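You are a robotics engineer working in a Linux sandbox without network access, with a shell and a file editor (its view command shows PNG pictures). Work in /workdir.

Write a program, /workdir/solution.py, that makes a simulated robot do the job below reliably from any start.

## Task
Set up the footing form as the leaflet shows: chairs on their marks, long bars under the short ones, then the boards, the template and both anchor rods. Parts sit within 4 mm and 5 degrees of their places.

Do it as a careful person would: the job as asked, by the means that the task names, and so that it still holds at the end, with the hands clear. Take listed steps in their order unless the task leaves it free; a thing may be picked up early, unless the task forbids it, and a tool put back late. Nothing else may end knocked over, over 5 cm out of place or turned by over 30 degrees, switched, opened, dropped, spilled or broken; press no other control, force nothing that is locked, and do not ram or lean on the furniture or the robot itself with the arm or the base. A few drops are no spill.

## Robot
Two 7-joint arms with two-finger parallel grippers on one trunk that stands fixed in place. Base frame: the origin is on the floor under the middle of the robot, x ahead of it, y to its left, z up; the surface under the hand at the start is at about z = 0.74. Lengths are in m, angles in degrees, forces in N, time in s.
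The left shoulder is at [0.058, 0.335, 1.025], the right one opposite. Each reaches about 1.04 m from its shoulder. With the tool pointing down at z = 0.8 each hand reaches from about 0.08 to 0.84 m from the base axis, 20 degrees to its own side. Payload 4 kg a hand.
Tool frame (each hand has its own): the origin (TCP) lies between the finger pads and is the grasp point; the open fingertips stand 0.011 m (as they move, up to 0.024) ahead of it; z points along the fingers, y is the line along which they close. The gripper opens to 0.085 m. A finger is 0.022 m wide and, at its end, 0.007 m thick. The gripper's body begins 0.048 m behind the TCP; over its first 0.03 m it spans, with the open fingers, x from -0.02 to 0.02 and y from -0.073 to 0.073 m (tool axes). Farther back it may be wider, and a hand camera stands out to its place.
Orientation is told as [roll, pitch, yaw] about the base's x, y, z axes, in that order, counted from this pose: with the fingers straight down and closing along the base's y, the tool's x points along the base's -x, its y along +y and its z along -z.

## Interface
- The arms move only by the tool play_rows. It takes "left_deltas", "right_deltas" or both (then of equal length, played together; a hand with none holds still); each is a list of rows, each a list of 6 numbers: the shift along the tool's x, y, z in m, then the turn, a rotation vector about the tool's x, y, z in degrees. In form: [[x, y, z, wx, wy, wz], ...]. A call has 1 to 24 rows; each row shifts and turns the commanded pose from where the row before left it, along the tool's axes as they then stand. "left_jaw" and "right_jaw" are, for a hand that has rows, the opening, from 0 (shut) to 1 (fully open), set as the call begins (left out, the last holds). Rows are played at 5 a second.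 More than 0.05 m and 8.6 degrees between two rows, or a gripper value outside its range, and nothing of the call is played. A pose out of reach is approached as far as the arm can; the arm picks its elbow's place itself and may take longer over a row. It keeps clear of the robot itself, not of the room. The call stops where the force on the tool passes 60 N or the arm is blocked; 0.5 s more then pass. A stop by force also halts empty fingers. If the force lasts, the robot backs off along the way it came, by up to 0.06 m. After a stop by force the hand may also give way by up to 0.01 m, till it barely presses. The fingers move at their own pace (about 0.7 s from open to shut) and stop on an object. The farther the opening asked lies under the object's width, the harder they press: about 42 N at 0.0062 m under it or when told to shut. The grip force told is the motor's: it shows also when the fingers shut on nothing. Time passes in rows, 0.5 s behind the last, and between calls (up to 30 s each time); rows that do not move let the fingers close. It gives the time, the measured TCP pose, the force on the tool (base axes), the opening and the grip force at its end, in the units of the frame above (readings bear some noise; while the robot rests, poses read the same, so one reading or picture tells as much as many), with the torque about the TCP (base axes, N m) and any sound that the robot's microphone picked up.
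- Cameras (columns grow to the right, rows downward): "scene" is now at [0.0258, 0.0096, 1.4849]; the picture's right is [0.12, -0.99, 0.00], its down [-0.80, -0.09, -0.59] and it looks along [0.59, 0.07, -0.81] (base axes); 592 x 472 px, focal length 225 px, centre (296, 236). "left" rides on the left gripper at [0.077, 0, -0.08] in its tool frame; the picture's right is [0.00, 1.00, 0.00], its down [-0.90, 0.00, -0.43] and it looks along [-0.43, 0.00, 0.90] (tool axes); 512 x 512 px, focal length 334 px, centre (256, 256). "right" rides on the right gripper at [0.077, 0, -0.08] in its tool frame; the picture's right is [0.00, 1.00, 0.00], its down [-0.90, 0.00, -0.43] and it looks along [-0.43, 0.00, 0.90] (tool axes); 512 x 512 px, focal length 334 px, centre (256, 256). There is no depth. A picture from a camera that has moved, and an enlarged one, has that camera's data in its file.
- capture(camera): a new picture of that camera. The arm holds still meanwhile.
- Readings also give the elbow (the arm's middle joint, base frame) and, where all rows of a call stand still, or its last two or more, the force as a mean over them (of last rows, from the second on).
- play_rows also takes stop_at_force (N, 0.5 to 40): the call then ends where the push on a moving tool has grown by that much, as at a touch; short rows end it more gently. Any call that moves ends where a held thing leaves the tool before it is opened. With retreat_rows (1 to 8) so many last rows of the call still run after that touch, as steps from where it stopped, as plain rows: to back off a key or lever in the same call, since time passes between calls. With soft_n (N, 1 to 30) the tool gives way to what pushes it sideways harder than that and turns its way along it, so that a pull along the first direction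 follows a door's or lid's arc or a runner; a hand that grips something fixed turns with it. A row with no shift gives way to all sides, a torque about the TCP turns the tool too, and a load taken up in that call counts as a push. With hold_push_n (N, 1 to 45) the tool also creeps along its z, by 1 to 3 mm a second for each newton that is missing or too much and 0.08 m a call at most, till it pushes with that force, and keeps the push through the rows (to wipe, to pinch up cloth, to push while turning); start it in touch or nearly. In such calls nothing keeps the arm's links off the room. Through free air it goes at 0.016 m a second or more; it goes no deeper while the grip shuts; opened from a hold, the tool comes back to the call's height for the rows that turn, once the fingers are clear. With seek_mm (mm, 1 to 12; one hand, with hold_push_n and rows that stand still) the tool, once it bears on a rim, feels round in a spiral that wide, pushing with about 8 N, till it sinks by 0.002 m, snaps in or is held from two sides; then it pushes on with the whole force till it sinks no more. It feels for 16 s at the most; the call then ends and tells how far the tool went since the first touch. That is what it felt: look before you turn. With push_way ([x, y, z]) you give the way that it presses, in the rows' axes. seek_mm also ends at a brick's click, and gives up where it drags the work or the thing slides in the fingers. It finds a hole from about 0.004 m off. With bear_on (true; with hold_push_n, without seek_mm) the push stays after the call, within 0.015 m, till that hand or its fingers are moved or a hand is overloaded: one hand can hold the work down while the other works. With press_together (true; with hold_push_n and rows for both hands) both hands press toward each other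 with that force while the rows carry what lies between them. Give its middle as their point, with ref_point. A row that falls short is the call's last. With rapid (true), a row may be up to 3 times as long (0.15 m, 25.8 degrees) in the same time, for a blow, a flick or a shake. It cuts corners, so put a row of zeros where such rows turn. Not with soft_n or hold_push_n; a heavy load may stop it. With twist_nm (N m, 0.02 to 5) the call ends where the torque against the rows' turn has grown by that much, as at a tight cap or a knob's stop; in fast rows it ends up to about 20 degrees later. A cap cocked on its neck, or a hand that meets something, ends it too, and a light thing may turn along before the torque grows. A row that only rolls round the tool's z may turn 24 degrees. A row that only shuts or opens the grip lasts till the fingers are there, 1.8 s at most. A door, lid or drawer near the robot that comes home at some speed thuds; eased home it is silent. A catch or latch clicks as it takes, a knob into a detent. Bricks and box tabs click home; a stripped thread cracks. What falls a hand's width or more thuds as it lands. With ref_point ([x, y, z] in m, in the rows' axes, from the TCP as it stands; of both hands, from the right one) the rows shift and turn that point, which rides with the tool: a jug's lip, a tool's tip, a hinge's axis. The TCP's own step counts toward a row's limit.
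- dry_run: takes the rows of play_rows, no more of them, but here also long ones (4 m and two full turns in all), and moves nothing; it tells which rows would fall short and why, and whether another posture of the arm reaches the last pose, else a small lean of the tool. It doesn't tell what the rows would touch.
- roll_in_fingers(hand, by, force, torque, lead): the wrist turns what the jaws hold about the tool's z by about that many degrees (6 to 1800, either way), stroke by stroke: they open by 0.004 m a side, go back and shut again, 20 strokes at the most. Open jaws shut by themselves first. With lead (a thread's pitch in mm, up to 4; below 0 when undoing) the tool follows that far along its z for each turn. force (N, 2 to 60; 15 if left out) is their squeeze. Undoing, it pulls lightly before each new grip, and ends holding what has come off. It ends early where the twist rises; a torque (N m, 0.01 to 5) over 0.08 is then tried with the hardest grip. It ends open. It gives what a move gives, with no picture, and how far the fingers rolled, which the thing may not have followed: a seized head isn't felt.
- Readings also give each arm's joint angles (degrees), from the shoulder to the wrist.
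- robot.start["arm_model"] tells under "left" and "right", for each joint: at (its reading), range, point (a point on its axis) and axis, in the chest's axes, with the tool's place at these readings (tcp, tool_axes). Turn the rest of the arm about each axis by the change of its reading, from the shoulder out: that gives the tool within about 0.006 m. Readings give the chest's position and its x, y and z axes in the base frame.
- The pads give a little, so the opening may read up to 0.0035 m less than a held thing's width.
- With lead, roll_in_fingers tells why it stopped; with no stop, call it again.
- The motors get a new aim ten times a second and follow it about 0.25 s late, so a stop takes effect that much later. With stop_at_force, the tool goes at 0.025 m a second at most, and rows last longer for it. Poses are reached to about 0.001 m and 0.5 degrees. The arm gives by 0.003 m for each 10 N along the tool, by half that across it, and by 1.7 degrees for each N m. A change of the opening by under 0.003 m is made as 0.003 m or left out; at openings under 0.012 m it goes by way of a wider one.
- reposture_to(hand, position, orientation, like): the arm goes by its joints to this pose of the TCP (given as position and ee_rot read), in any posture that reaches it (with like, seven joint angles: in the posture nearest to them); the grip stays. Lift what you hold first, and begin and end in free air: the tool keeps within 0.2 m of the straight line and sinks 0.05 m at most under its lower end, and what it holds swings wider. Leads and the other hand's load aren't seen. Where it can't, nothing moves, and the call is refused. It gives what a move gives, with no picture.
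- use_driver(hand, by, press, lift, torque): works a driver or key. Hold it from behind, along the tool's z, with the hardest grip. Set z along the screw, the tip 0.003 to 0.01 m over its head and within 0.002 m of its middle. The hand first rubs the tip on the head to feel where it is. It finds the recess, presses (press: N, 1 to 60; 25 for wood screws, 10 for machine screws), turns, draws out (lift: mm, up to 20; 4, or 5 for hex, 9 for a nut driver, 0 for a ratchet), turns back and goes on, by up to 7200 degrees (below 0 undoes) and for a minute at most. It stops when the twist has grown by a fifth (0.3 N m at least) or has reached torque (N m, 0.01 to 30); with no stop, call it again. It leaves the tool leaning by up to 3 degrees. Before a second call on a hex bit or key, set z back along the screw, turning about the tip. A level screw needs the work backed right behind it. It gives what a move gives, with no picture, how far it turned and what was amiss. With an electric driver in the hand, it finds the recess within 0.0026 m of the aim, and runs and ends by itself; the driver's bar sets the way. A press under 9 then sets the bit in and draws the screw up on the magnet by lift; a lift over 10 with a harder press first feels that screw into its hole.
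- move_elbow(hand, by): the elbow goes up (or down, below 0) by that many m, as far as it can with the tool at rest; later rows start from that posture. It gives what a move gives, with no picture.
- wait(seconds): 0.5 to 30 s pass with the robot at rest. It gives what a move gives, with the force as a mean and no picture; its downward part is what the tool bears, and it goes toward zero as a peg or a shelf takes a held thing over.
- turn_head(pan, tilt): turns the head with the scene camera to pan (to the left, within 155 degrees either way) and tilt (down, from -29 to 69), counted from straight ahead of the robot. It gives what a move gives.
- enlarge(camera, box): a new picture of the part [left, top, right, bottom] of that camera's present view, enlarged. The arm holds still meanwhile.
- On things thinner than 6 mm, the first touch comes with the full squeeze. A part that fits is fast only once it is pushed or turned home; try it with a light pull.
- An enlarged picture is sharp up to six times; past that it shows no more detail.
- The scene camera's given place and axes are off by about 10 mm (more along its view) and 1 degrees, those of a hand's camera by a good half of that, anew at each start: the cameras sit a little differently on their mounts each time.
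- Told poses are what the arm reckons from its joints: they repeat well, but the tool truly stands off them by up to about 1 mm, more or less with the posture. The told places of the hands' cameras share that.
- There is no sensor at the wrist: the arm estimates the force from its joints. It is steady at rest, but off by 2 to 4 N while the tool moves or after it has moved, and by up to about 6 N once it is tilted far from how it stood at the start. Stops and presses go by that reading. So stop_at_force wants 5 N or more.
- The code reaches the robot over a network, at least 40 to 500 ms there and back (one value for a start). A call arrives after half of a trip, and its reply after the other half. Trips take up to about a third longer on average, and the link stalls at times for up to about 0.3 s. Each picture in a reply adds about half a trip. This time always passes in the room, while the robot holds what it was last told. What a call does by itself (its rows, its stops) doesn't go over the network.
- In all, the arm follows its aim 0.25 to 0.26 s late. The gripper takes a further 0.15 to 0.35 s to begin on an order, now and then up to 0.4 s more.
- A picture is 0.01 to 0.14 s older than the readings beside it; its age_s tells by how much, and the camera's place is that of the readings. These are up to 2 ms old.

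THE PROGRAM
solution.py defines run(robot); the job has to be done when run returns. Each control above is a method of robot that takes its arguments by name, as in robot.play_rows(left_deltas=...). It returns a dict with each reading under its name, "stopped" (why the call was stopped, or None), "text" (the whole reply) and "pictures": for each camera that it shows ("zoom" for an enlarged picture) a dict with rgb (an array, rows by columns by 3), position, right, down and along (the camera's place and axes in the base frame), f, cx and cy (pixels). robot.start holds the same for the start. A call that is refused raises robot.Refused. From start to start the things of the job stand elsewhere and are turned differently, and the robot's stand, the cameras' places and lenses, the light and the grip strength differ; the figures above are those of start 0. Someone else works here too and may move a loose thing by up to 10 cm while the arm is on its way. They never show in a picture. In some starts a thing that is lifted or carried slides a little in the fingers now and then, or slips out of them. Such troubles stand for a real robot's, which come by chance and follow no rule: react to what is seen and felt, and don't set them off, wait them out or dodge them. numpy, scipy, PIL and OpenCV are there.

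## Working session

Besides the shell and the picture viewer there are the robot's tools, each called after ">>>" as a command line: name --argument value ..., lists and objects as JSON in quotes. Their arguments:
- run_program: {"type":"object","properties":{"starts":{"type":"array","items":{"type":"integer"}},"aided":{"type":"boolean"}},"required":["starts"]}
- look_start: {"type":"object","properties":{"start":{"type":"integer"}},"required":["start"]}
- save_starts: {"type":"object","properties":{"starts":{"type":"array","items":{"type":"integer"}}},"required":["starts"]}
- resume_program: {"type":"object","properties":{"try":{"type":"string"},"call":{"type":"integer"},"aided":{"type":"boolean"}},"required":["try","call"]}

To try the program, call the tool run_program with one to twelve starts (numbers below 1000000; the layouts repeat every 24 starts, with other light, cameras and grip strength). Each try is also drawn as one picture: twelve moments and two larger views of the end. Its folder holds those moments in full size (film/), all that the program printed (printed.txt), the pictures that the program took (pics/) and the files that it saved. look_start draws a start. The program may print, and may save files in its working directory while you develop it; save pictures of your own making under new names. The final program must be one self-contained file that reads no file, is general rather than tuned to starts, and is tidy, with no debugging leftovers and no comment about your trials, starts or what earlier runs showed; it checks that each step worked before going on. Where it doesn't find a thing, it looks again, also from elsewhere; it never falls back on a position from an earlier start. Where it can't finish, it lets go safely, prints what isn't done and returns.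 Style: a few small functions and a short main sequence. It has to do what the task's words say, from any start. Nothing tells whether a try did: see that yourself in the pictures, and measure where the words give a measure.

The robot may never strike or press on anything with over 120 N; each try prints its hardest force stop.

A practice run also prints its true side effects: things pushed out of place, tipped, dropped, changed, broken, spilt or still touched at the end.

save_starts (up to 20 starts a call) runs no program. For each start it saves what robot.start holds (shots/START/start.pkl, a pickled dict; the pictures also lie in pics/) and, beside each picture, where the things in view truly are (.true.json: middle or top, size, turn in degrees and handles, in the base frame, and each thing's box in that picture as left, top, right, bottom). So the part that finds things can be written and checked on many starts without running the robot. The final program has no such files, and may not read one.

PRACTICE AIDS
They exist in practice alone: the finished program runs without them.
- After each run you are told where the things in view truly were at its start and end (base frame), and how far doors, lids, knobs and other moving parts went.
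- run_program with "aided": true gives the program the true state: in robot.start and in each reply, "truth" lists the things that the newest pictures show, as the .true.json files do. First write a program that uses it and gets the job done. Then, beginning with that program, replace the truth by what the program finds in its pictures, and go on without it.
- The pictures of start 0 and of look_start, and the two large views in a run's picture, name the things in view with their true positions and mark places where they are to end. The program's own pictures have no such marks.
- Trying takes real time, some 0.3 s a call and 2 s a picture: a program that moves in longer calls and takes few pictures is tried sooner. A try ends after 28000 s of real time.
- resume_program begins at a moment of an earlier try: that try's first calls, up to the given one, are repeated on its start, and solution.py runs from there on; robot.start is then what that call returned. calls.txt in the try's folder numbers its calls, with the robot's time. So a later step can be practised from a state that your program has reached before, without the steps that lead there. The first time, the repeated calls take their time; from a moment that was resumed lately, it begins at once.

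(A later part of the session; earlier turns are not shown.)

>>> run_program --starts '[144,145,146,147,148,149,150,151,152,153,154,155]' --aided true

```text
start 144: the program ran to its end; ended at 2594 s after 1476 calls; force stops 0; side effects: none; picture: runs/026_start144/film.png
truly, at the start (base frame, m): casting board middle [0.63, 0.11, 0.753], turned -92.0 degrees; bar chair middle [0.474, -0.285, 0.77], turned -23.0 degrees; bar chair middle [0.594, -0.378, 0.77], turned -84.0 degrees; bar chair middle [0.646, -0.458, 0.77], turned 108.0 degrees; bar chair middle [0.852, -0.188, 0.77], turned 54.0 degrees; long rebar middle [0.585, -0.132, 0.759], turned 0.0 degrees; long rebar middle [0.585, -0.216, 0.759], turned 0.0 degrees; short rebar middle [0.585, -0.174, 0.759], turned 0.0 degrees; short rebar middle [0.718, -0.359, 0.746], turned 105.0 degrees; short form board middle [0.654, 0.333, 0.792], turned -1.0 degrees; short form board middle [0.64, 0.384, 0.792], turned -1.0 degrees; long form board middle [0.645, 0.429, 0.784], turned 3.0 degrees; long form board middle [0.627, 0.475, 0.784], turned 0.0 degrees; anchor template middle [0.651, 0.589, 0.749], turned 156.0 degrees; anchor rod middle [0.83, 0.051, 0.753], turned 9.0 degrees; anchor rod middle [0.801, -0.406, 0.753], turned -20.0 degrees
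truly, at the end (base frame, m): casting board middle [0.63, 0.11, 0.753], turned -92.0 degrees; bar chair middle [0.582, 0.187, 0.782], turned -92.0 degrees; bar chair middle [0.677, 0.033, 0.782], turned -92.0 degrees; bar chair middle [0.682, 0.182, 0.782], turned 88.0 degrees; bar chair middle [0.576, 0.037, 0.782], turned 88.0 degrees; long rebar middle [0.579, 0.112, 0.788], turned 88.0 degrees; long rebar middle [0.68, 0.109, 0.788], turned 88.0 degrees; short rebar middle [0.634, 0.184, 0.801], turned -3.0 degrees; short rebar middle [0.628, 0.035, 0.801], turned 178.0 degrees; short form board middle [0.636, 0.247, 0.804], turned -2.0 degrees; short form board middle [0.614, -0.081, 0.764], turned -2.0 degrees; long form board middle [0.863, -0.263, 0.757], turned 48.0 degrees; long form board middle [0.627, 0.475, 0.784], turned 0.0 degrees; anchor template middle [0.651, 0.589, 0.749], turned 156.0 degrees; anchor rod middle [0.66, -0.381, 0.753], turned -142.0 degrees; anchor rod middle [0.811, -0.414, 0.753], turned -19.0 degrees
Not in place: 2 x long board, 1 x short board, 1 x template, 2 x rod
9 [(1.6, 'short bar')]
filled 9 setbacks 16 real 3098s cpu 704s mem 438

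start 145: the program ran to its end; ended at 1516 s after 940 calls; force stops 0; side effects: none; picture: runs/026_start145/film.png
truly, at the start (base frame, m): casting board middle [0.645, 0.051, 0.753], turned -86.0 degrees; bar chair middle [0.651, -0.382, 0.77], turned -42.0 degrees; bar chair middle [0.463, -0.323, 0.77], turned 54.0 degrees; bar chair middle [0.717, -0.486, 0.77], turned -93.0 degrees; bar chair middle [0.848, -0.256, 0.77], turned 97.0 degrees; long rebar middle [0.585, -0.186, 0.759], turned 1.0 degrees; long rebar middle [0.586, -0.27, 0.759], turned 1.0 degrees; short rebar middle [0.586, -0.228, 0.759], turned 1.0 degrees; short rebar middle [0.515, -0.398, 0.746], turned -10.0 degrees; short form board middle [0.655, 0.284, 0.792], turned 4.0 degrees; short form board middle [0.64, 0.33, 0.792], turned 0.0 degrees; long form board middle [0.679, 0.375, 0.784], turned -2.0 degrees; long form board middle [0.636, 0.439, 0.784], turned 1.0 degrees; anchor template middle [0.814, 0.557, 0.749], turned 162.0 degrees; anchor rod middle [0.838, -0.365, 0.753], turned 118.0 degrees; anchor rod middle [0.582, -0.454, 0.753], turned 151.0 degrees
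truly, at the end (base frame, m): casting board middle [0.645, 0.051, 0.753], turned -86.0 degrees; bar chair middle [0.59, 0.123, 0.782], turned 4.0 degrees; bar chair middle [0.6, -0.026, 0.782], turned -176.0 degrees; bar chair middle [0.699, -0.02, 0.782], turned -86.0 degrees; bar chair middle [0.69, 0.129, 0.782], turned 94.0 degrees; long rebar middle [0.595, 0.049, 0.788], turned 94.0 degrees; long rebar middle [0.694, 0.056, 0.788], turned 94.0 degrees; short rebar middle [0.65, -0.023, 0.801], turned 4.0 degrees; short rebar middle [0.641, 0.127, 0.801], turned 3.0 degrees; short form board middle [0.637, 0.187, 0.804], turned 4.0 degrees; short form board middle [0.653, -0.085, 0.804], turned 4.0 degrees; long form board middle [0.756, 0.058, 0.796], turned -86.0 degrees; long form board middle [0.534, 0.043, 0.796], turned -86.0 degrees; anchor template middle [0.644, 0.051, 0.85], turned 94.0 degrees; anchor rod middle [0.646, 0.016, 0.837], turned 65.0 degrees; anchor rod middle [0.642, 0.086, 0.837], turned 51.0 degrees
The form is set up.
15 [(2.2, 'long bar')]
filled 15 setbacks 3 real 1976s cpu 291s mem 371

start 146: the program ran to its end; ended at 2414 s after 1507 calls; force stops 0; side effects: none; picture: runs/026_start146/film.png
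truly, at the start (base frame, m): casting board middle [0.66, -0.032, 0.753], turned 2.0 degrees; bar chair middle [0.65, -0.476, 0.77], turned 173.0 degrees; bar chair middle [0.596, -0.59, 0.77], turned -134.0 degrees; bar chair middle [0.581, -0.517, 0.77], turned 90.0 degrees; bar chair middle [0.854, -0.469, 0.77], turned 103.0 degrees; long rebar middle [0.574, -0.269, 0.759], turned -10.0 degrees; long rebar middle [0.559, -0.351, 0.759], turned -10.0 degrees; short rebar middle [0.566, -0.31, 0.759], turned -10.0 degrees; short rebar middle [0.551, -0.393, 0.759], turned -10.0 degrees; short form board middle [0.699, 0.164, 0.792], turned 0.0 degrees; short form board middle [0.681, 0.23, 0.792], turned -1.0 degrees; long form board middle [0.694, 0.282, 0.784], turned 1.0 degrees; long form board middle [0.64, 0.324, 0.784], turned 0.0 degrees; anchor template middle [0.695, 0.429, 0.749], turned 21.0 degrees; anchor rod middle [0.882, -0.391, 0.753], turned 157.0 degrees; anchor rod middle [0.815, -0.552, 0.753], turned 66.0 degrees
truly, at the end (base frame, m): casting board middle [0.66, -0.032, 0.753], turned 2.0 degrees; bar chair middle [0.737, -0.078, 0.782], turned -179.0 degrees; bar chair middle [0.729, 0.02, 0.782], turned -85.0 degrees; bar chair middle [0.587, -0.085, 0.782], turned 92.0 degrees; bar chair middle [0.584, 0.015, 0.782], turned 92.0 degrees; long rebar middle [0.661, 0.018, 0.788], turned 2.0 degrees; long rebar middle [0.662, -0.081, 0.788], turned 2.0 degrees; short rebar middle [0.733, -0.029, 0.801], turned 94.0 degrees; short rebar middle [0.586, -0.035, 0.801], turned 92.0 degrees; short form board middle [0.795, -0.025, 0.804], turned -87.0 degrees; short form board middle [0.523, -0.037, 0.804], turned -88.0 degrees; long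 form board middle [0.654, 0.079, 0.796], turned 2.0 degrees; long form board middle [0.664, -0.142, 0.796], turned 2.0 degrees; anchor template middle [0.66, -0.031, 0.85], turned 2.0 degrees; anchor rod middle [0.658, 0.3, 0.753], turned -18.0 degrees; anchor rod middle [0.664, -0.501, 0.753], turned -20.0 degrees
Not in place: 2 x rod
13 [(4.0, 'chair')]
filled 13 setbacks 16 real 2801s cpu 511s mem 370

start 147: the program ran to its end; ended at 1079 s after 789 calls; force stops 0; side effects: none; picture: runs/026_start147/film.png
truly, at the start (base frame, m): casting board middle [0.641, -0.043, 0.753], turned -87.0 degrees; bar chair middle [0.859, -0.339, 0.77], turned 24.0 degrees; bar chair middle [0.478, -0.508, 0.77], turned -110.0 degrees; bar chair middle [0.664, -0.508, 0.77], turned -27.0 degrees; long rebar middle [0.609, -0.279, 0.759], turned -1.0 degrees; long rebar middle [0.445, -0.236, 0.746], turned -90.0 degrees; short rebar middle [0.608, -0.321, 0.759], turned -1.0 degrees; short rebar middle [0.922, -0.523, 0.746], turned -115.0 degrees; short form board middle [0.682, 0.184, 0.792], turned 2.0 degrees; short form board middle [0.743, 0.231, 0.792], turned -3.0 degrees; long form board middle [0.753, 0.284, 0.784], turned 0.0 degrees; long form board middle [0.627, 0.324, 0.784], turned -1.0 degrees; anchor template middle [0.691, 0.495, 0.749], turned 7.0 degrees; anchor rod middle [0.549, -0.522, 0.753], turned -117.0 degrees; anchor rod middle [0.679, -0.432, 0.753], turned 139.0 degrees; bar rest middle [0.608, -0.342, 0.751], turned -91.0 degrees
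truly, at the end (base frame, m): casting board middle [0.641, -0.043, 0.753], turned -87.0 degrees; bar chair middle [0.687, 0.035, 0.782], turned -87.0 degrees; bar chair middle [0.597, -0.122, 0.782], turned 3.0 degrees; bar chair middle [0.586, 0.029, 0.782], turned -87.0 degrees; bar chair middle [0.693, -0.115, 0.782], turned 2.0 degrees; long rebar middle [0.591, -0.046, 0.788], turned 94.0 degrees; long rebar middle [0.691, -0.04, 0.788], turned -88.0 degrees; short rebar middle [0.645, -0.119, 0.801], turned 3.0 degrees; short rebar middle [0.638, 0.033, 0.801], turned -177.0 degrees; short form board middle [0.649, -0.179, 0.804], turned 3.0 degrees; short form board middle [0.634, 0.094, 0.804], turned 3.0 degrees; long form board middle [0.531, -0.049, 0.796], turned -87.0 degrees; long form board middle [0.752, -0.037, 0.796], turned -87.0 degrees; anchor template middle [0.642, -0.043, 0.85], turned -87.0 degrees; anchor rod middle [0.643, -0.078, 0.837], turned -177.0 degrees; anchor rod middle [0.64, -0.008, 0.837], turned 72.0 degrees
The form is set up.
15 [(2.6, 'chair')]
filled 15 setbacks 3 real 1324s cpu 116s mem 341

start 148: the program ran to its end; ended at 2560 s after 1605 calls; force stops 0; side effects: none; picture: runs/026_start148/film.png
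truly, at the start (base frame, m): casting board middle [0.611, 0.017, 0.753], turned -90.0 degrees; bar chair middle [0.584, -0.433, 0.77], turned -85.0 degrees; bar chair middle [0.461, -0.39, 0.77], turned 134.0 degrees; bar chair middle [0.505, -0.466, 0.77], turned 128.0 degrees; bar chair middle [0.748, -0.506, 0.77], turned 44.0 degrees; long rebar middle [0.606, -0.224, 0.759], turned -4.0 degrees; long rebar middle [0.6, -0.308, 0.759], turned -4.0 degrees; short rebar middle [0.603, -0.266, 0.759], turned -4.0 degrees; short rebar middle [0.596, -0.35, 0.759], turned -4.0 degrees; short form board middle [0.654, 0.237, 0.792], turned 2.0 degrees; short form board middle [0.64, 0.28, 0.792], turned 0.0 degrees; long form board middle [0.762, 0.328, 0.784], turned 2.0 degrees; long form board middle [0.631, 0.376, 0.784], turned 0.0 degrees; anchor template middle [0.672, 0.481, 0.749], turned 16.0 degrees; anchor rod middle [0.866, -0.349, 0.753], turned -66.0 degrees; anchor rod middle [0.836, -0.433, 0.753], turned 4.0 degrees
truly, at the end (base frame, m): casting board middle [0.612, 0.016, 0.753], turned -90.0 degrees; bar chair middle [0.661, -0.058, 0.782], turned -90.0 degrees; bar chair middle [0.562, 0.091, 0.782], turned -180.0 degrees; bar chair middle [0.561, -0.058, 0.782], turned 90.0 degrees; bar chair middle [0.661, 0.092, 0.782], turned 90.0 degrees; long rebar middle [0.661, 0.016, 0.788], turned 90.0 degrees; long rebar middle [0.562, 0.016, 0.788], turned 90.0 degrees; short rebar middle [0.612, 0.091, 0.801], turned 0.0 degrees; short rebar middle [0.611, -0.058, 0.801], turned 0.0 degrees; short form board middle [0.612, -0.12, 0.804], turned 0.0 degrees; short form board middle [0.611, 0.153, 0.804], turned 0.0 degrees; long form board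 middle [0.5, 0.017, 0.796], turned -90.0 degrees; long form board middle [0.722, 0.016, 0.796], turned -90.0 degrees; anchor template middle [0.611, 0.016, 0.85], turned -90.0 degrees; anchor rod middle [0.611, 0.052, 0.837], turned 55.0 degrees; anchor rod middle [0.611, -0.019, 0.837], turned -173.0 degrees
The form is set up.
15 [(1.5, 'rod')]
filled 15 setbacks 11 real 2765s cpu 404s mem 431

start 149: the program ran to its end; ended at 2215 s after 1354 calls; force stops 0; side effects: none; picture: runs/026_start149/film.png
truly, at the start (base frame, m): casting board middle [0.615, -0.005, 0.753], turned -88.0 degrees; bar chair middle [0.502, -0.502, 0.77], turned -148.0 degrees; bar chair middle [0.749, -0.53, 0.77], turned -137.0 degrees; bar chair middle [0.632, -0.514, 0.77], turned -46.0 degrees; bar chair middle [0.758, -0.43, 0.77], turned -84.0 degrees; long rebar middle [0.553, -0.251, 0.759], turned 2.0 degrees; long rebar middle [0.556, -0.335, 0.759], turned 2.0 degrees; short rebar middle [0.555, -0.293, 0.759], turned 2.0 degrees; short rebar middle [0.558, -0.377, 0.759], turned 2.0 degrees; short form board middle [0.59, 0.236, 0.792], turned 1.0 degrees; short form board middle [0.64, 0.28, 0.792], turned 0.0 degrees; long form board middle [0.669, 0.329, 0.784], turned 5.0 degrees; long form board middle [0.754, 0.412, 0.784], turned 6.0 degrees; anchor template middle [0.681, 0.56, 0.749], turned 170.0 degrees; anchor rod middle [0.675, -0.425, 0.753], turned -156.0 degrees; anchor rod middle [0.563, -0.449, 0.753], turned 135.0 degrees
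truly, at the end (base frame, m): casting board middle [0.615, -0.005, 0.753], turned -88.0 degrees; bar chair middle [0.562, 0.069, 0.782], turned -88.0 degrees; bar chair middle [0.567, -0.081, 0.782], turned -88.0 degrees; bar chair middle [0.661, 0.072, 0.782], turned 2.0 degrees; bar chair middle [0.67, -0.076, 0.782], turned -89.0 degrees; long rebar middle [0.564, -0.007, 0.788], turned 92.0 degrees; long rebar middle [0.665, -0.002, 0.788], turned 93.0 degrees; short rebar middle [0.618, -0.079, 0.801], turned 3.0 degrees; short rebar middle [0.612, 0.071, 0.801], turned 2.0 degrees; short form board middle [0.61, 0.131, 0.804], turned 2.0 degrees; short form board middle [0.619, -0.141, 0.804], turned 2.0 degrees; long form board middle [0.504, -0.009, 0.796], turned -88.0 degrees; long form board middle [0.725, -0.001, 0.796], turned -88.0 degrees; anchor template middle [0.614, -0.004, 0.85], turned 92.0 degrees; anchor rod middle [0.615, -0.039, 0.837], turned 157.0 degrees; anchor rod middle [0.613, 0.031, 0.837], turned 39.0 degrees
The form is set up.
15 [(3.4, 'chair')]
filled 15 setbacks 8 real 2449s cpu 327s mem 373

start 150: the program ran to its end; ended at 1873 s after 1074 calls; force stops 0; side effects: none; picture: runs/026_start150/film.png
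truly, at the start (base frame, m): casting board middle [0.624, 0.113, 0.753], turned -88.0 degrees; bar chair middle [0.55, -0.387, 0.77], turned 159.0 degrees; bar chair middle [0.465, -0.252, 0.77], turned -169.0 degrees; bar chair middle [0.927, -0.235, 0.77], turned -91.0 degrees; bar chair middle [0.65, -0.356, 0.77], turned 48.0 degrees; long rebar middle [0.607, -0.152, 0.759], turned -9.0 degrees; long rebar middle [0.709, -0.446, 0.746], turned -163.0 degrees; short rebar middle [0.601, -0.193, 0.759], turned -9.0 degrees; short rebar middle [0.588, -0.276, 0.759], turned -9.0 degrees; short form board middle [0.64, 0.33, 0.792], turned 0.0 degrees; short form board middle [0.606, 0.377, 0.792], turned 1.0 degrees; long form board middle [0.627, 0.437, 0.784], turned -1.0 degrees; long form board middle [0.64, 0.48, 0.784], turned 0.0 degrees; anchor template middle [0.781, 0.607, 0.749], turned 32.0 degrees; anchor rod middle [0.819, -0.212, 0.753], turned -179.0 degrees; anchor rod middle [0.705, -0.274, 0.753], turned 165.0 degrees
truly, at the end (base frame, m): casting board middle [0.624, 0.113, 0.753], turned -88.0 degrees; bar chair middle [0.577, 0.036, 0.782], turned -177.0 degrees; bar chair middle [0.677, 0.039, 0.782], turned -88.0 degrees; bar chair middle [0.571, 0.187, 0.782], turned -86.0 degrees; bar chair middle [0.671, 0.191, 0.782], turned 91.0 degrees; long rebar middle [0.574, 0.111, 0.788], turned 92.0 degrees; long rebar middle [0.675, 0.116, 0.788], turned -88.0 degrees; short rebar middle [0.628, 0.037, 0.801], turned 2.0 degrees; short rebar middle [0.621, 0.189, 0.801], turned 2.0 degrees; short form board middle [0.619, 0.249, 0.804], turned 2.0 degrees; short form board middle [0.63, -0.024, 0.804], turned 2.0 degrees; long form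 board middle [0.514, 0.108, 0.796], turned -88.0 degrees; long form board middle [0.735, 0.117, 0.796], turned -88.0 degrees; anchor template middle [0.625, 0.112, 0.85], turned -88.0 degrees; anchor rod middle [0.623, 0.147, 0.837], turned 92.0 degrees; anchor rod middle [0.626, 0.077, 0.837], turned 43.0 degrees
The form is set up.
15 [(1.4, 'template')]
filled 15 setbacks 5 real 2145s cpu 240s mem 373

start 151: the program ran to its end; ended at 1704 s after 1146 calls; force stops 0; side effects: none; picture: runs/026_start151/film.png
truly, at the start (base frame, m): casting board middle [0.64, 0.1, 0.753], turned -90.0 degrees; bar chair middle [0.692, -0.132, 0.77], turned 83.0 degrees; bar chair middle [0.752, -0.409, 0.77], turned -110.0 degrees; bar chair middle [0.764, -0.331, 0.77], turned -94.0 degrees; bar chair middle [0.869, -0.259, 0.77], turned -98.0 degrees; long rebar middle [0.443, -0.184, 0.746], turned -87.0 degrees; long rebar middle [0.579, -0.223, 0.759], turned 3.0 degrees; short rebar middle [0.576, -0.181, 0.759], turned 3.0 degrees; short rebar middle [0.581, -0.265, 0.759], turned 3.0 degrees; short form board middle [0.644, 0.324, 0.792], turned -5.0 degrees; short form board middle [0.715, 0.39, 0.792], turned 1.0 degrees; long form board middle [0.666, 0.433, 0.784], turned -1.0 degrees; long form board middle [0.635, 0.486, 0.784], turned -3.0 degrees; anchor template middle [0.666, 0.574, 0.749], turned -11.0 degrees; anchor rod middle [0.663, -0.395, 0.753], turned 35.0 degrees; anchor rod middle [0.598, -0.416, 0.753], turned 112.0 degrees
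truly, at the end (base frame, m): casting board middle [0.64, 0.1, 0.753], turned -90.0 degrees; bar chair middle [0.689, 0.025, 0.782], turned 90.0 degrees; bar chair middle [0.59, 0.174, 0.782], turned 180.0 degrees; bar chair middle [0.59, 0.025, 0.782], turned -90.0 degrees; bar chair middle [0.69, 0.174, 0.782], turned -90.0 degrees; long rebar middle [0.591, 0.099, 0.788], turned -90.0 degrees; long rebar middle [0.689, 0.1, 0.788], turned -90.0 degrees; short rebar middle [0.641, 0.175, 0.801], turned 0.0 degrees; short rebar middle [0.642, 0.026, 0.801], turned 0.0 degrees; short form board middle [0.641, -0.037, 0.804], turned 0.0 degrees; short form board middle [0.641, 0.236, 0.804], turned 0.0 degrees; long form board middle [0.751, 0.1, 0.797], turned -90.0 degrees; long form board middle [0.53, 0.1, 0.796], turned -90.0 degrees; anchor template middle [0.641, 0.1, 0.85], turned -90.0 degrees; anchor rod middle [0.641, 0.066, 0.837], turned -153.0 degrees; anchor rod middle [0.642, 0.136, 0.837], turned -179.0 degrees
The form is set up.
15 [(2.4, 'rod')]
filled 15 setbacks 6 real 2012s cpu 230s mem 373

start 152: the program ran to its end; ended at 2322 s after 1566 calls; force stops 0; side effects: none; picture: runs/026_start152/film.png
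truly, at the start (base frame, m): casting board middle [0.676, 0.105, 0.753], turned -86.0 degrees; bar chair middle [0.511, -0.377, 0.77], turned -18.0 degrees; bar chair middle [0.711, -0.304, 0.77], turned -164.0 degrees; bar chair middle [0.688, -0.412, 0.77], turned -3.0 degrees; bar chair middle [0.869, -0.191, 0.77], turned -88.0 degrees; long rebar middle [0.596, -0.137, 0.759], turned -5.0 degrees; long rebar middle [0.588, -0.221, 0.759], turned -5.0 degrees; short rebar middle [0.592, -0.179, 0.759], turned -5.0 degrees; short rebar middle [0.584, -0.263, 0.759], turned -5.0 degrees; short form board middle [0.616, 0.34, 0.792], turned -1.0 degrees; short form board middle [0.64, 0.38, 0.792], turned 0.0 degrees; long form board middle [0.664, 0.431, 0.784], turned -4.0 degrees; long form board middle [0.64, 0.48, 0.784], turned 0.0 degrees; anchor template middle [0.695, 0.572, 0.749], turned -175.0 degrees; anchor rod middle [0.828, -0.279, 0.753], turned 117.0 degrees; anchor rod middle [0.603, -0.414, 0.753], turned 56.0 degrees
truly, at the end (base frame, m): casting board middle [0.676, 0.105, 0.753], turned -86.0 degrees; bar chair middle [0.632, 0.027, 0.782], turned 4.0 degrees; bar chair middle [0.731, 0.033, 0.782], turned -176.0 degrees; bar chair middle [0.721, 0.184, 0.782], turned -176.0 degrees; bar chair middle [0.622, 0.177, 0.782], turned -87.0 degrees; long rebar middle [0.627, 0.102, 0.788], turned -86.0 degrees; long rebar middle [0.726, 0.108, 0.788], turned -86.0 degrees; short rebar middle [0.682, 0.03, 0.801], turned 4.0 degrees; short rebar middle [0.673, 0.181, 0.801], turned 4.0 degrees; short form board middle [0.668, 0.241, 0.804], turned 4.0 degrees; short form board middle [0.685, -0.032, 0.804], turned 4.0 degrees; long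 form board middle [0.566, 0.097, 0.796], turned -86.0 degrees; long form board middle [0.787, 0.111, 0.796], turned -86.0 degrees; anchor template middle [0.676, 0.105, 0.85], turned 94.0 degrees; anchor rod middle [0.675, 0.141, 0.837], turned -20.0 degrees; anchor rod middle [0.678, 0.071, 0.837], turned -19.0 degrees
The form is set up.
15 [(1.9, 'short bar')]
filled 15 setbacks 7 real 2627s cpu 356s mem 406

start 153: the program ran to its end; ended at 3803 s after 1846 calls; force stops 0; side effects: none; picture: runs/026_start153/film.png
truly, at the start (base frame, m): casting board middle [0.612, -0.084, 0.753], turned -89.0 degrees; bar chair middle [0.751, -0.52, 0.77], turned -59.0 degrees; bar chair middle [0.587, -0.534, 0.77], turned -81.0 degrees; bar chair middle [0.655, -0.629, 0.77], turned -56.0 degrees; bar chair middle [0.673, -0.556, 0.77], turned 119.0 degrees; long rebar middle [0.562, -0.327, 0.759], turned 8.0 degrees; long rebar middle [0.574, -0.41, 0.759], turned 8.0 degrees; short rebar middle [0.568, -0.369, 0.759], turned 8.0 degrees; short rebar middle [0.579, -0.452, 0.759], turned 8.0 degrees; short form board middle [0.637, 0.139, 0.792], turned -2.0 degrees; short form board middle [0.64, 0.18, 0.792], turned 0.0 degrees; long form board middle [0.701, 0.222, 0.784], turned -3.0 degrees; long form board middle [0.652, 0.305, 0.784], turned -3.0 degrees; anchor template middle [0.716, 0.449, 0.749], turned 19.0 degrees; anchor rod middle [0.833, -0.178, 0.753], turned 15.0 degrees; anchor rod middle [0.508, -0.599, 0.753], turned 18.0 degrees
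truly, at the end (base frame, m): casting board middle [0.612, -0.084, 0.753], turned -89.0 degrees; bar chair middle [0.56, -0.008, 0.782], turned 1.0 degrees; bar chair middle [0.66, -0.007, 0.782], turned -89.0 degrees; bar chair middle [0.664, -0.157, 0.782], turned 2.0 degrees; bar chair middle [0.563, -0.16, 0.782], turned -179.0 degrees; long rebar middle [0.561, -0.084, 0.788], turned 91.0 degrees; long rebar middle [0.662, -0.083, 0.788], turned 91.0 degrees; short rebar middle [0.614, -0.158, 0.801], turned 1.0 degrees; short rebar middle [0.611, -0.008, 0.801], turned 1.0 degrees; short form board middle [0.615, -0.221, 0.805], turned 1.0 degrees; short form board middle [0.609, 0.052, 0.804], turned 1.0 degrees; long form board middle [0.501, -0.086, 0.797], turned -89.0 degrees; long form board middle [0.723, -0.082, 0.796], turned -89.0 degrees; anchor template middle [0.612, -0.084, 0.851], turned -89.0 degrees; anchor rod middle [0.613, -0.12, 0.838], turned -43.0 degrees; anchor rod middle [0.611, -0.05, 0.838], turned 88.0 degrees
The form is set up.
15 [(2.1, 'chair')]
filled 15 setbacks 8 real 4009s cpu 775s mem 453

start 154: the program ran to its end; ended at 1655 s after 1027 calls; force stops 0; side effects: none; picture: runs/026_start154/film.png
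truly, at the start (base frame, m): casting board middle [0.682, -0.003, 0.753], turned -89.0 degrees; bar chair middle [0.707, -0.57, 0.77], turned 159.0 degrees; bar chair middle [0.602, -0.455, 0.77], turned -118.0 degrees; bar chair middle [0.699, -0.472, 0.77], turned -115.0 degrees; bar chair middle [0.772, -0.492, 0.77], turned -54.0 degrees; long rebar middle [0.603, -0.253, 0.759], turned -1.0 degrees; long rebar middle [0.601, -0.337, 0.759], turned -1.0 degrees; short rebar middle [0.602, -0.295, 0.759], turned -1.0 degrees; short rebar middle [0.865, -0.45, 0.746], turned 57.0 degrees; short form board middle [0.699, 0.237, 0.792], turned -2.0 degrees; short form board middle [0.69, 0.28, 0.792], turned 0.0 degrees; long form board middle [0.708, 0.324, 0.784], turned 0.0 degrees; long form board middle [0.692, 0.376, 0.784], turned 2.0 degrees; anchor template middle [0.704, 0.457, 0.749], turned 5.0 degrees; anchor rod middle [0.768, -0.407, 0.753], turned 64.0 degrees; anchor rod middle [0.88, -0.131, 0.753], turned -7.0 degrees
truly, at the end (base frame, m): casting board middle [0.682, -0.003, 0.753], turned -89.0 degrees; bar chair middle [0.731, -0.077, 0.782], turned -179.0 degrees; bar chair middle [0.634, -0.077, 0.782], turned -89.0 degrees; bar chair middle [0.632, 0.071, 0.782], turned 0.0 degrees; bar chair middle [0.73, 0.072, 0.782], turned 0.0 degrees; long rebar middle [0.632, -0.003, 0.788], turned 91.0 degrees; long rebar middle [0.731, -0.002, 0.788], turned 91.0 degrees; short rebar middle [0.683, -0.077, 0.801], turned 0.0 degrees; short rebar middle [0.683, 0.072, 0.801], turned 0.0 degrees; short form board middle [0.68, 0.133, 0.804], turned 1.0 degrees; short form board middle [0.683, -0.14, 0.804], turned 1.0 degrees; long form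 board middle [0.793, -0.002, 0.796], turned -89.0 degrees; long form board middle [0.571, -0.004, 0.796], turned -89.0 degrees; anchor template middle [0.681, -0.004, 0.85], turned -90.0 degrees; anchor rod middle [0.681, 0.031, 0.837], turned 152.0 degrees; anchor rod middle [0.681, -0.039, 0.837], turned 23.0 degrees
The form is set up.
15 [(2.1, 'short bar')]
filled 15 setbacks 4 real 1854s cpu 158s mem 340

start 155: the program ran to its end; ended at 1924 s after 1092 calls; force stops 0; side effects: none; picture: runs/026_start155/film.png
truly, at the start (base frame, m): casting board middle [0.642, 0.109, 0.753], turned -93.0 degrees; bar chair middle [0.515, -0.359, 0.77], turned -87.0 degrees; bar chair middle [0.68, -0.415, 0.77], turned -178.0 degrees; bar chair middle [0.639, -0.349, 0.77], turned -36.0 degrees; bar chair middle [0.854, -0.305, 0.77], turned 173.0 degrees; long rebar middle [0.574, -0.127, 0.759], turned 4.0 degrees; long rebar middle [0.461, -0.324, 0.746], turned -85.0 degrees; short rebar middle [0.577, -0.169, 0.759], turned 4.0 degrees; short rebar middle [0.584, -0.253, 0.759], turned 4.0 degrees; short form board middle [0.62, 0.335, 0.792], turned 1.0 degrees; short form board middle [0.635, 0.381, 0.792], turned 2.0 degrees; long form board middle [0.655, 0.434, 0.784], turned -3.0 degrees; long form board middle [0.64, 0.48, 0.784], turned 0.0 degrees; anchor template middle [0.674, 0.553, 0.749], turned 7.0 degrees; anchor rod middle [0.547, -0.417, 0.753], turned 171.0 degrees; anchor rod middle [0.742, -0.363, 0.753], turned 10.0 degrees
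truly, at the end (base frame, m): casting board middle [0.642, 0.109, 0.753], turned -93.0 degrees; bar chair middle [0.589, 0.038, 0.782], turned -93.0 degrees; bar chair middle [0.69, 0.033, 0.782], turned 177.0 degrees; bar chair middle [0.697, 0.181, 0.782], turned -3.0 degrees; bar chair middle [0.597, 0.188, 0.782], turned -93.0 degrees; long rebar middle [0.693, 0.106, 0.788], turned 87.0 degrees; long rebar middle [0.593, 0.112, 0.788], turned -93.0 degrees; short rebar middle [0.646, 0.185, 0.801], turned -4.0 degrees; short rebar middle [0.639, 0.036, 0.801], turned -3.0 degrees; short form board middle [0.636, -0.028, 0.804], turned -3.0 degrees; short form board middle [0.648, 0.245, 0.804], turned -3.0 degrees; long form board middle [0.753, 0.104, 0.796], turned -93.0 degrees; long form board middle [0.531, 0.114, 0.796], turned -93.0 degrees; anchor template middle [0.642, 0.109, 0.85], turned -92.0 degrees; anchor rod middle [0.644, 0.144, 0.837], turned 18.0 degrees; anchor rod middle [0.641, 0.075, 0.837], turned 58.0 degrees
The form is set up.
15 [(2.2, 'chair')]
filled 15 setbacks 5 real 2036s cpu 188s mem 337
```

```bash
cd /workdir && ls runs | tail -20 && cat dev/ev.sh dev/build.sh
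```

```text
025_start160
025_start161
025_start162
025_start163
025_start164
025_start165
025_start166
025_start167
026_start144
026_start145
026_start146
026_start147
026_start148
026_start149
026_start150
026_start151
026_start152
026_start153
026_start154
026_start155
#!/bin/bash
# ev.sh run starts... : the troubles of each try
r=$1; shift
for s in "$@"; do echo "== $s"; grep -E "INJECT|SETBACK|left the tool|stock|ASIDE|PUT AWAY|EXC|Error" /workdir/runs/${r}_start$s/log.txt | sed -E "s/ \['.*\] #/ #/; s/play failed (left|right) stopped in (row [0-9]+).*/SLIP \1 \2/; s/^\[[0-9]+s /[/; s/SETBACK in [a-z_]+ /! /; s/  +/ /g" | grep -v "did not get there\|did not come up" | cut -c1-${W:-200} | head -${N:-40}; done
#!/bin/sh
cd /workdir && cat src/*.py "$@" > solution.py && python3 -m pyflakes solution.py 2>/dev/null; python3 -c "import ast;ast.parse(open('/workdir/solution.py').read())"
```

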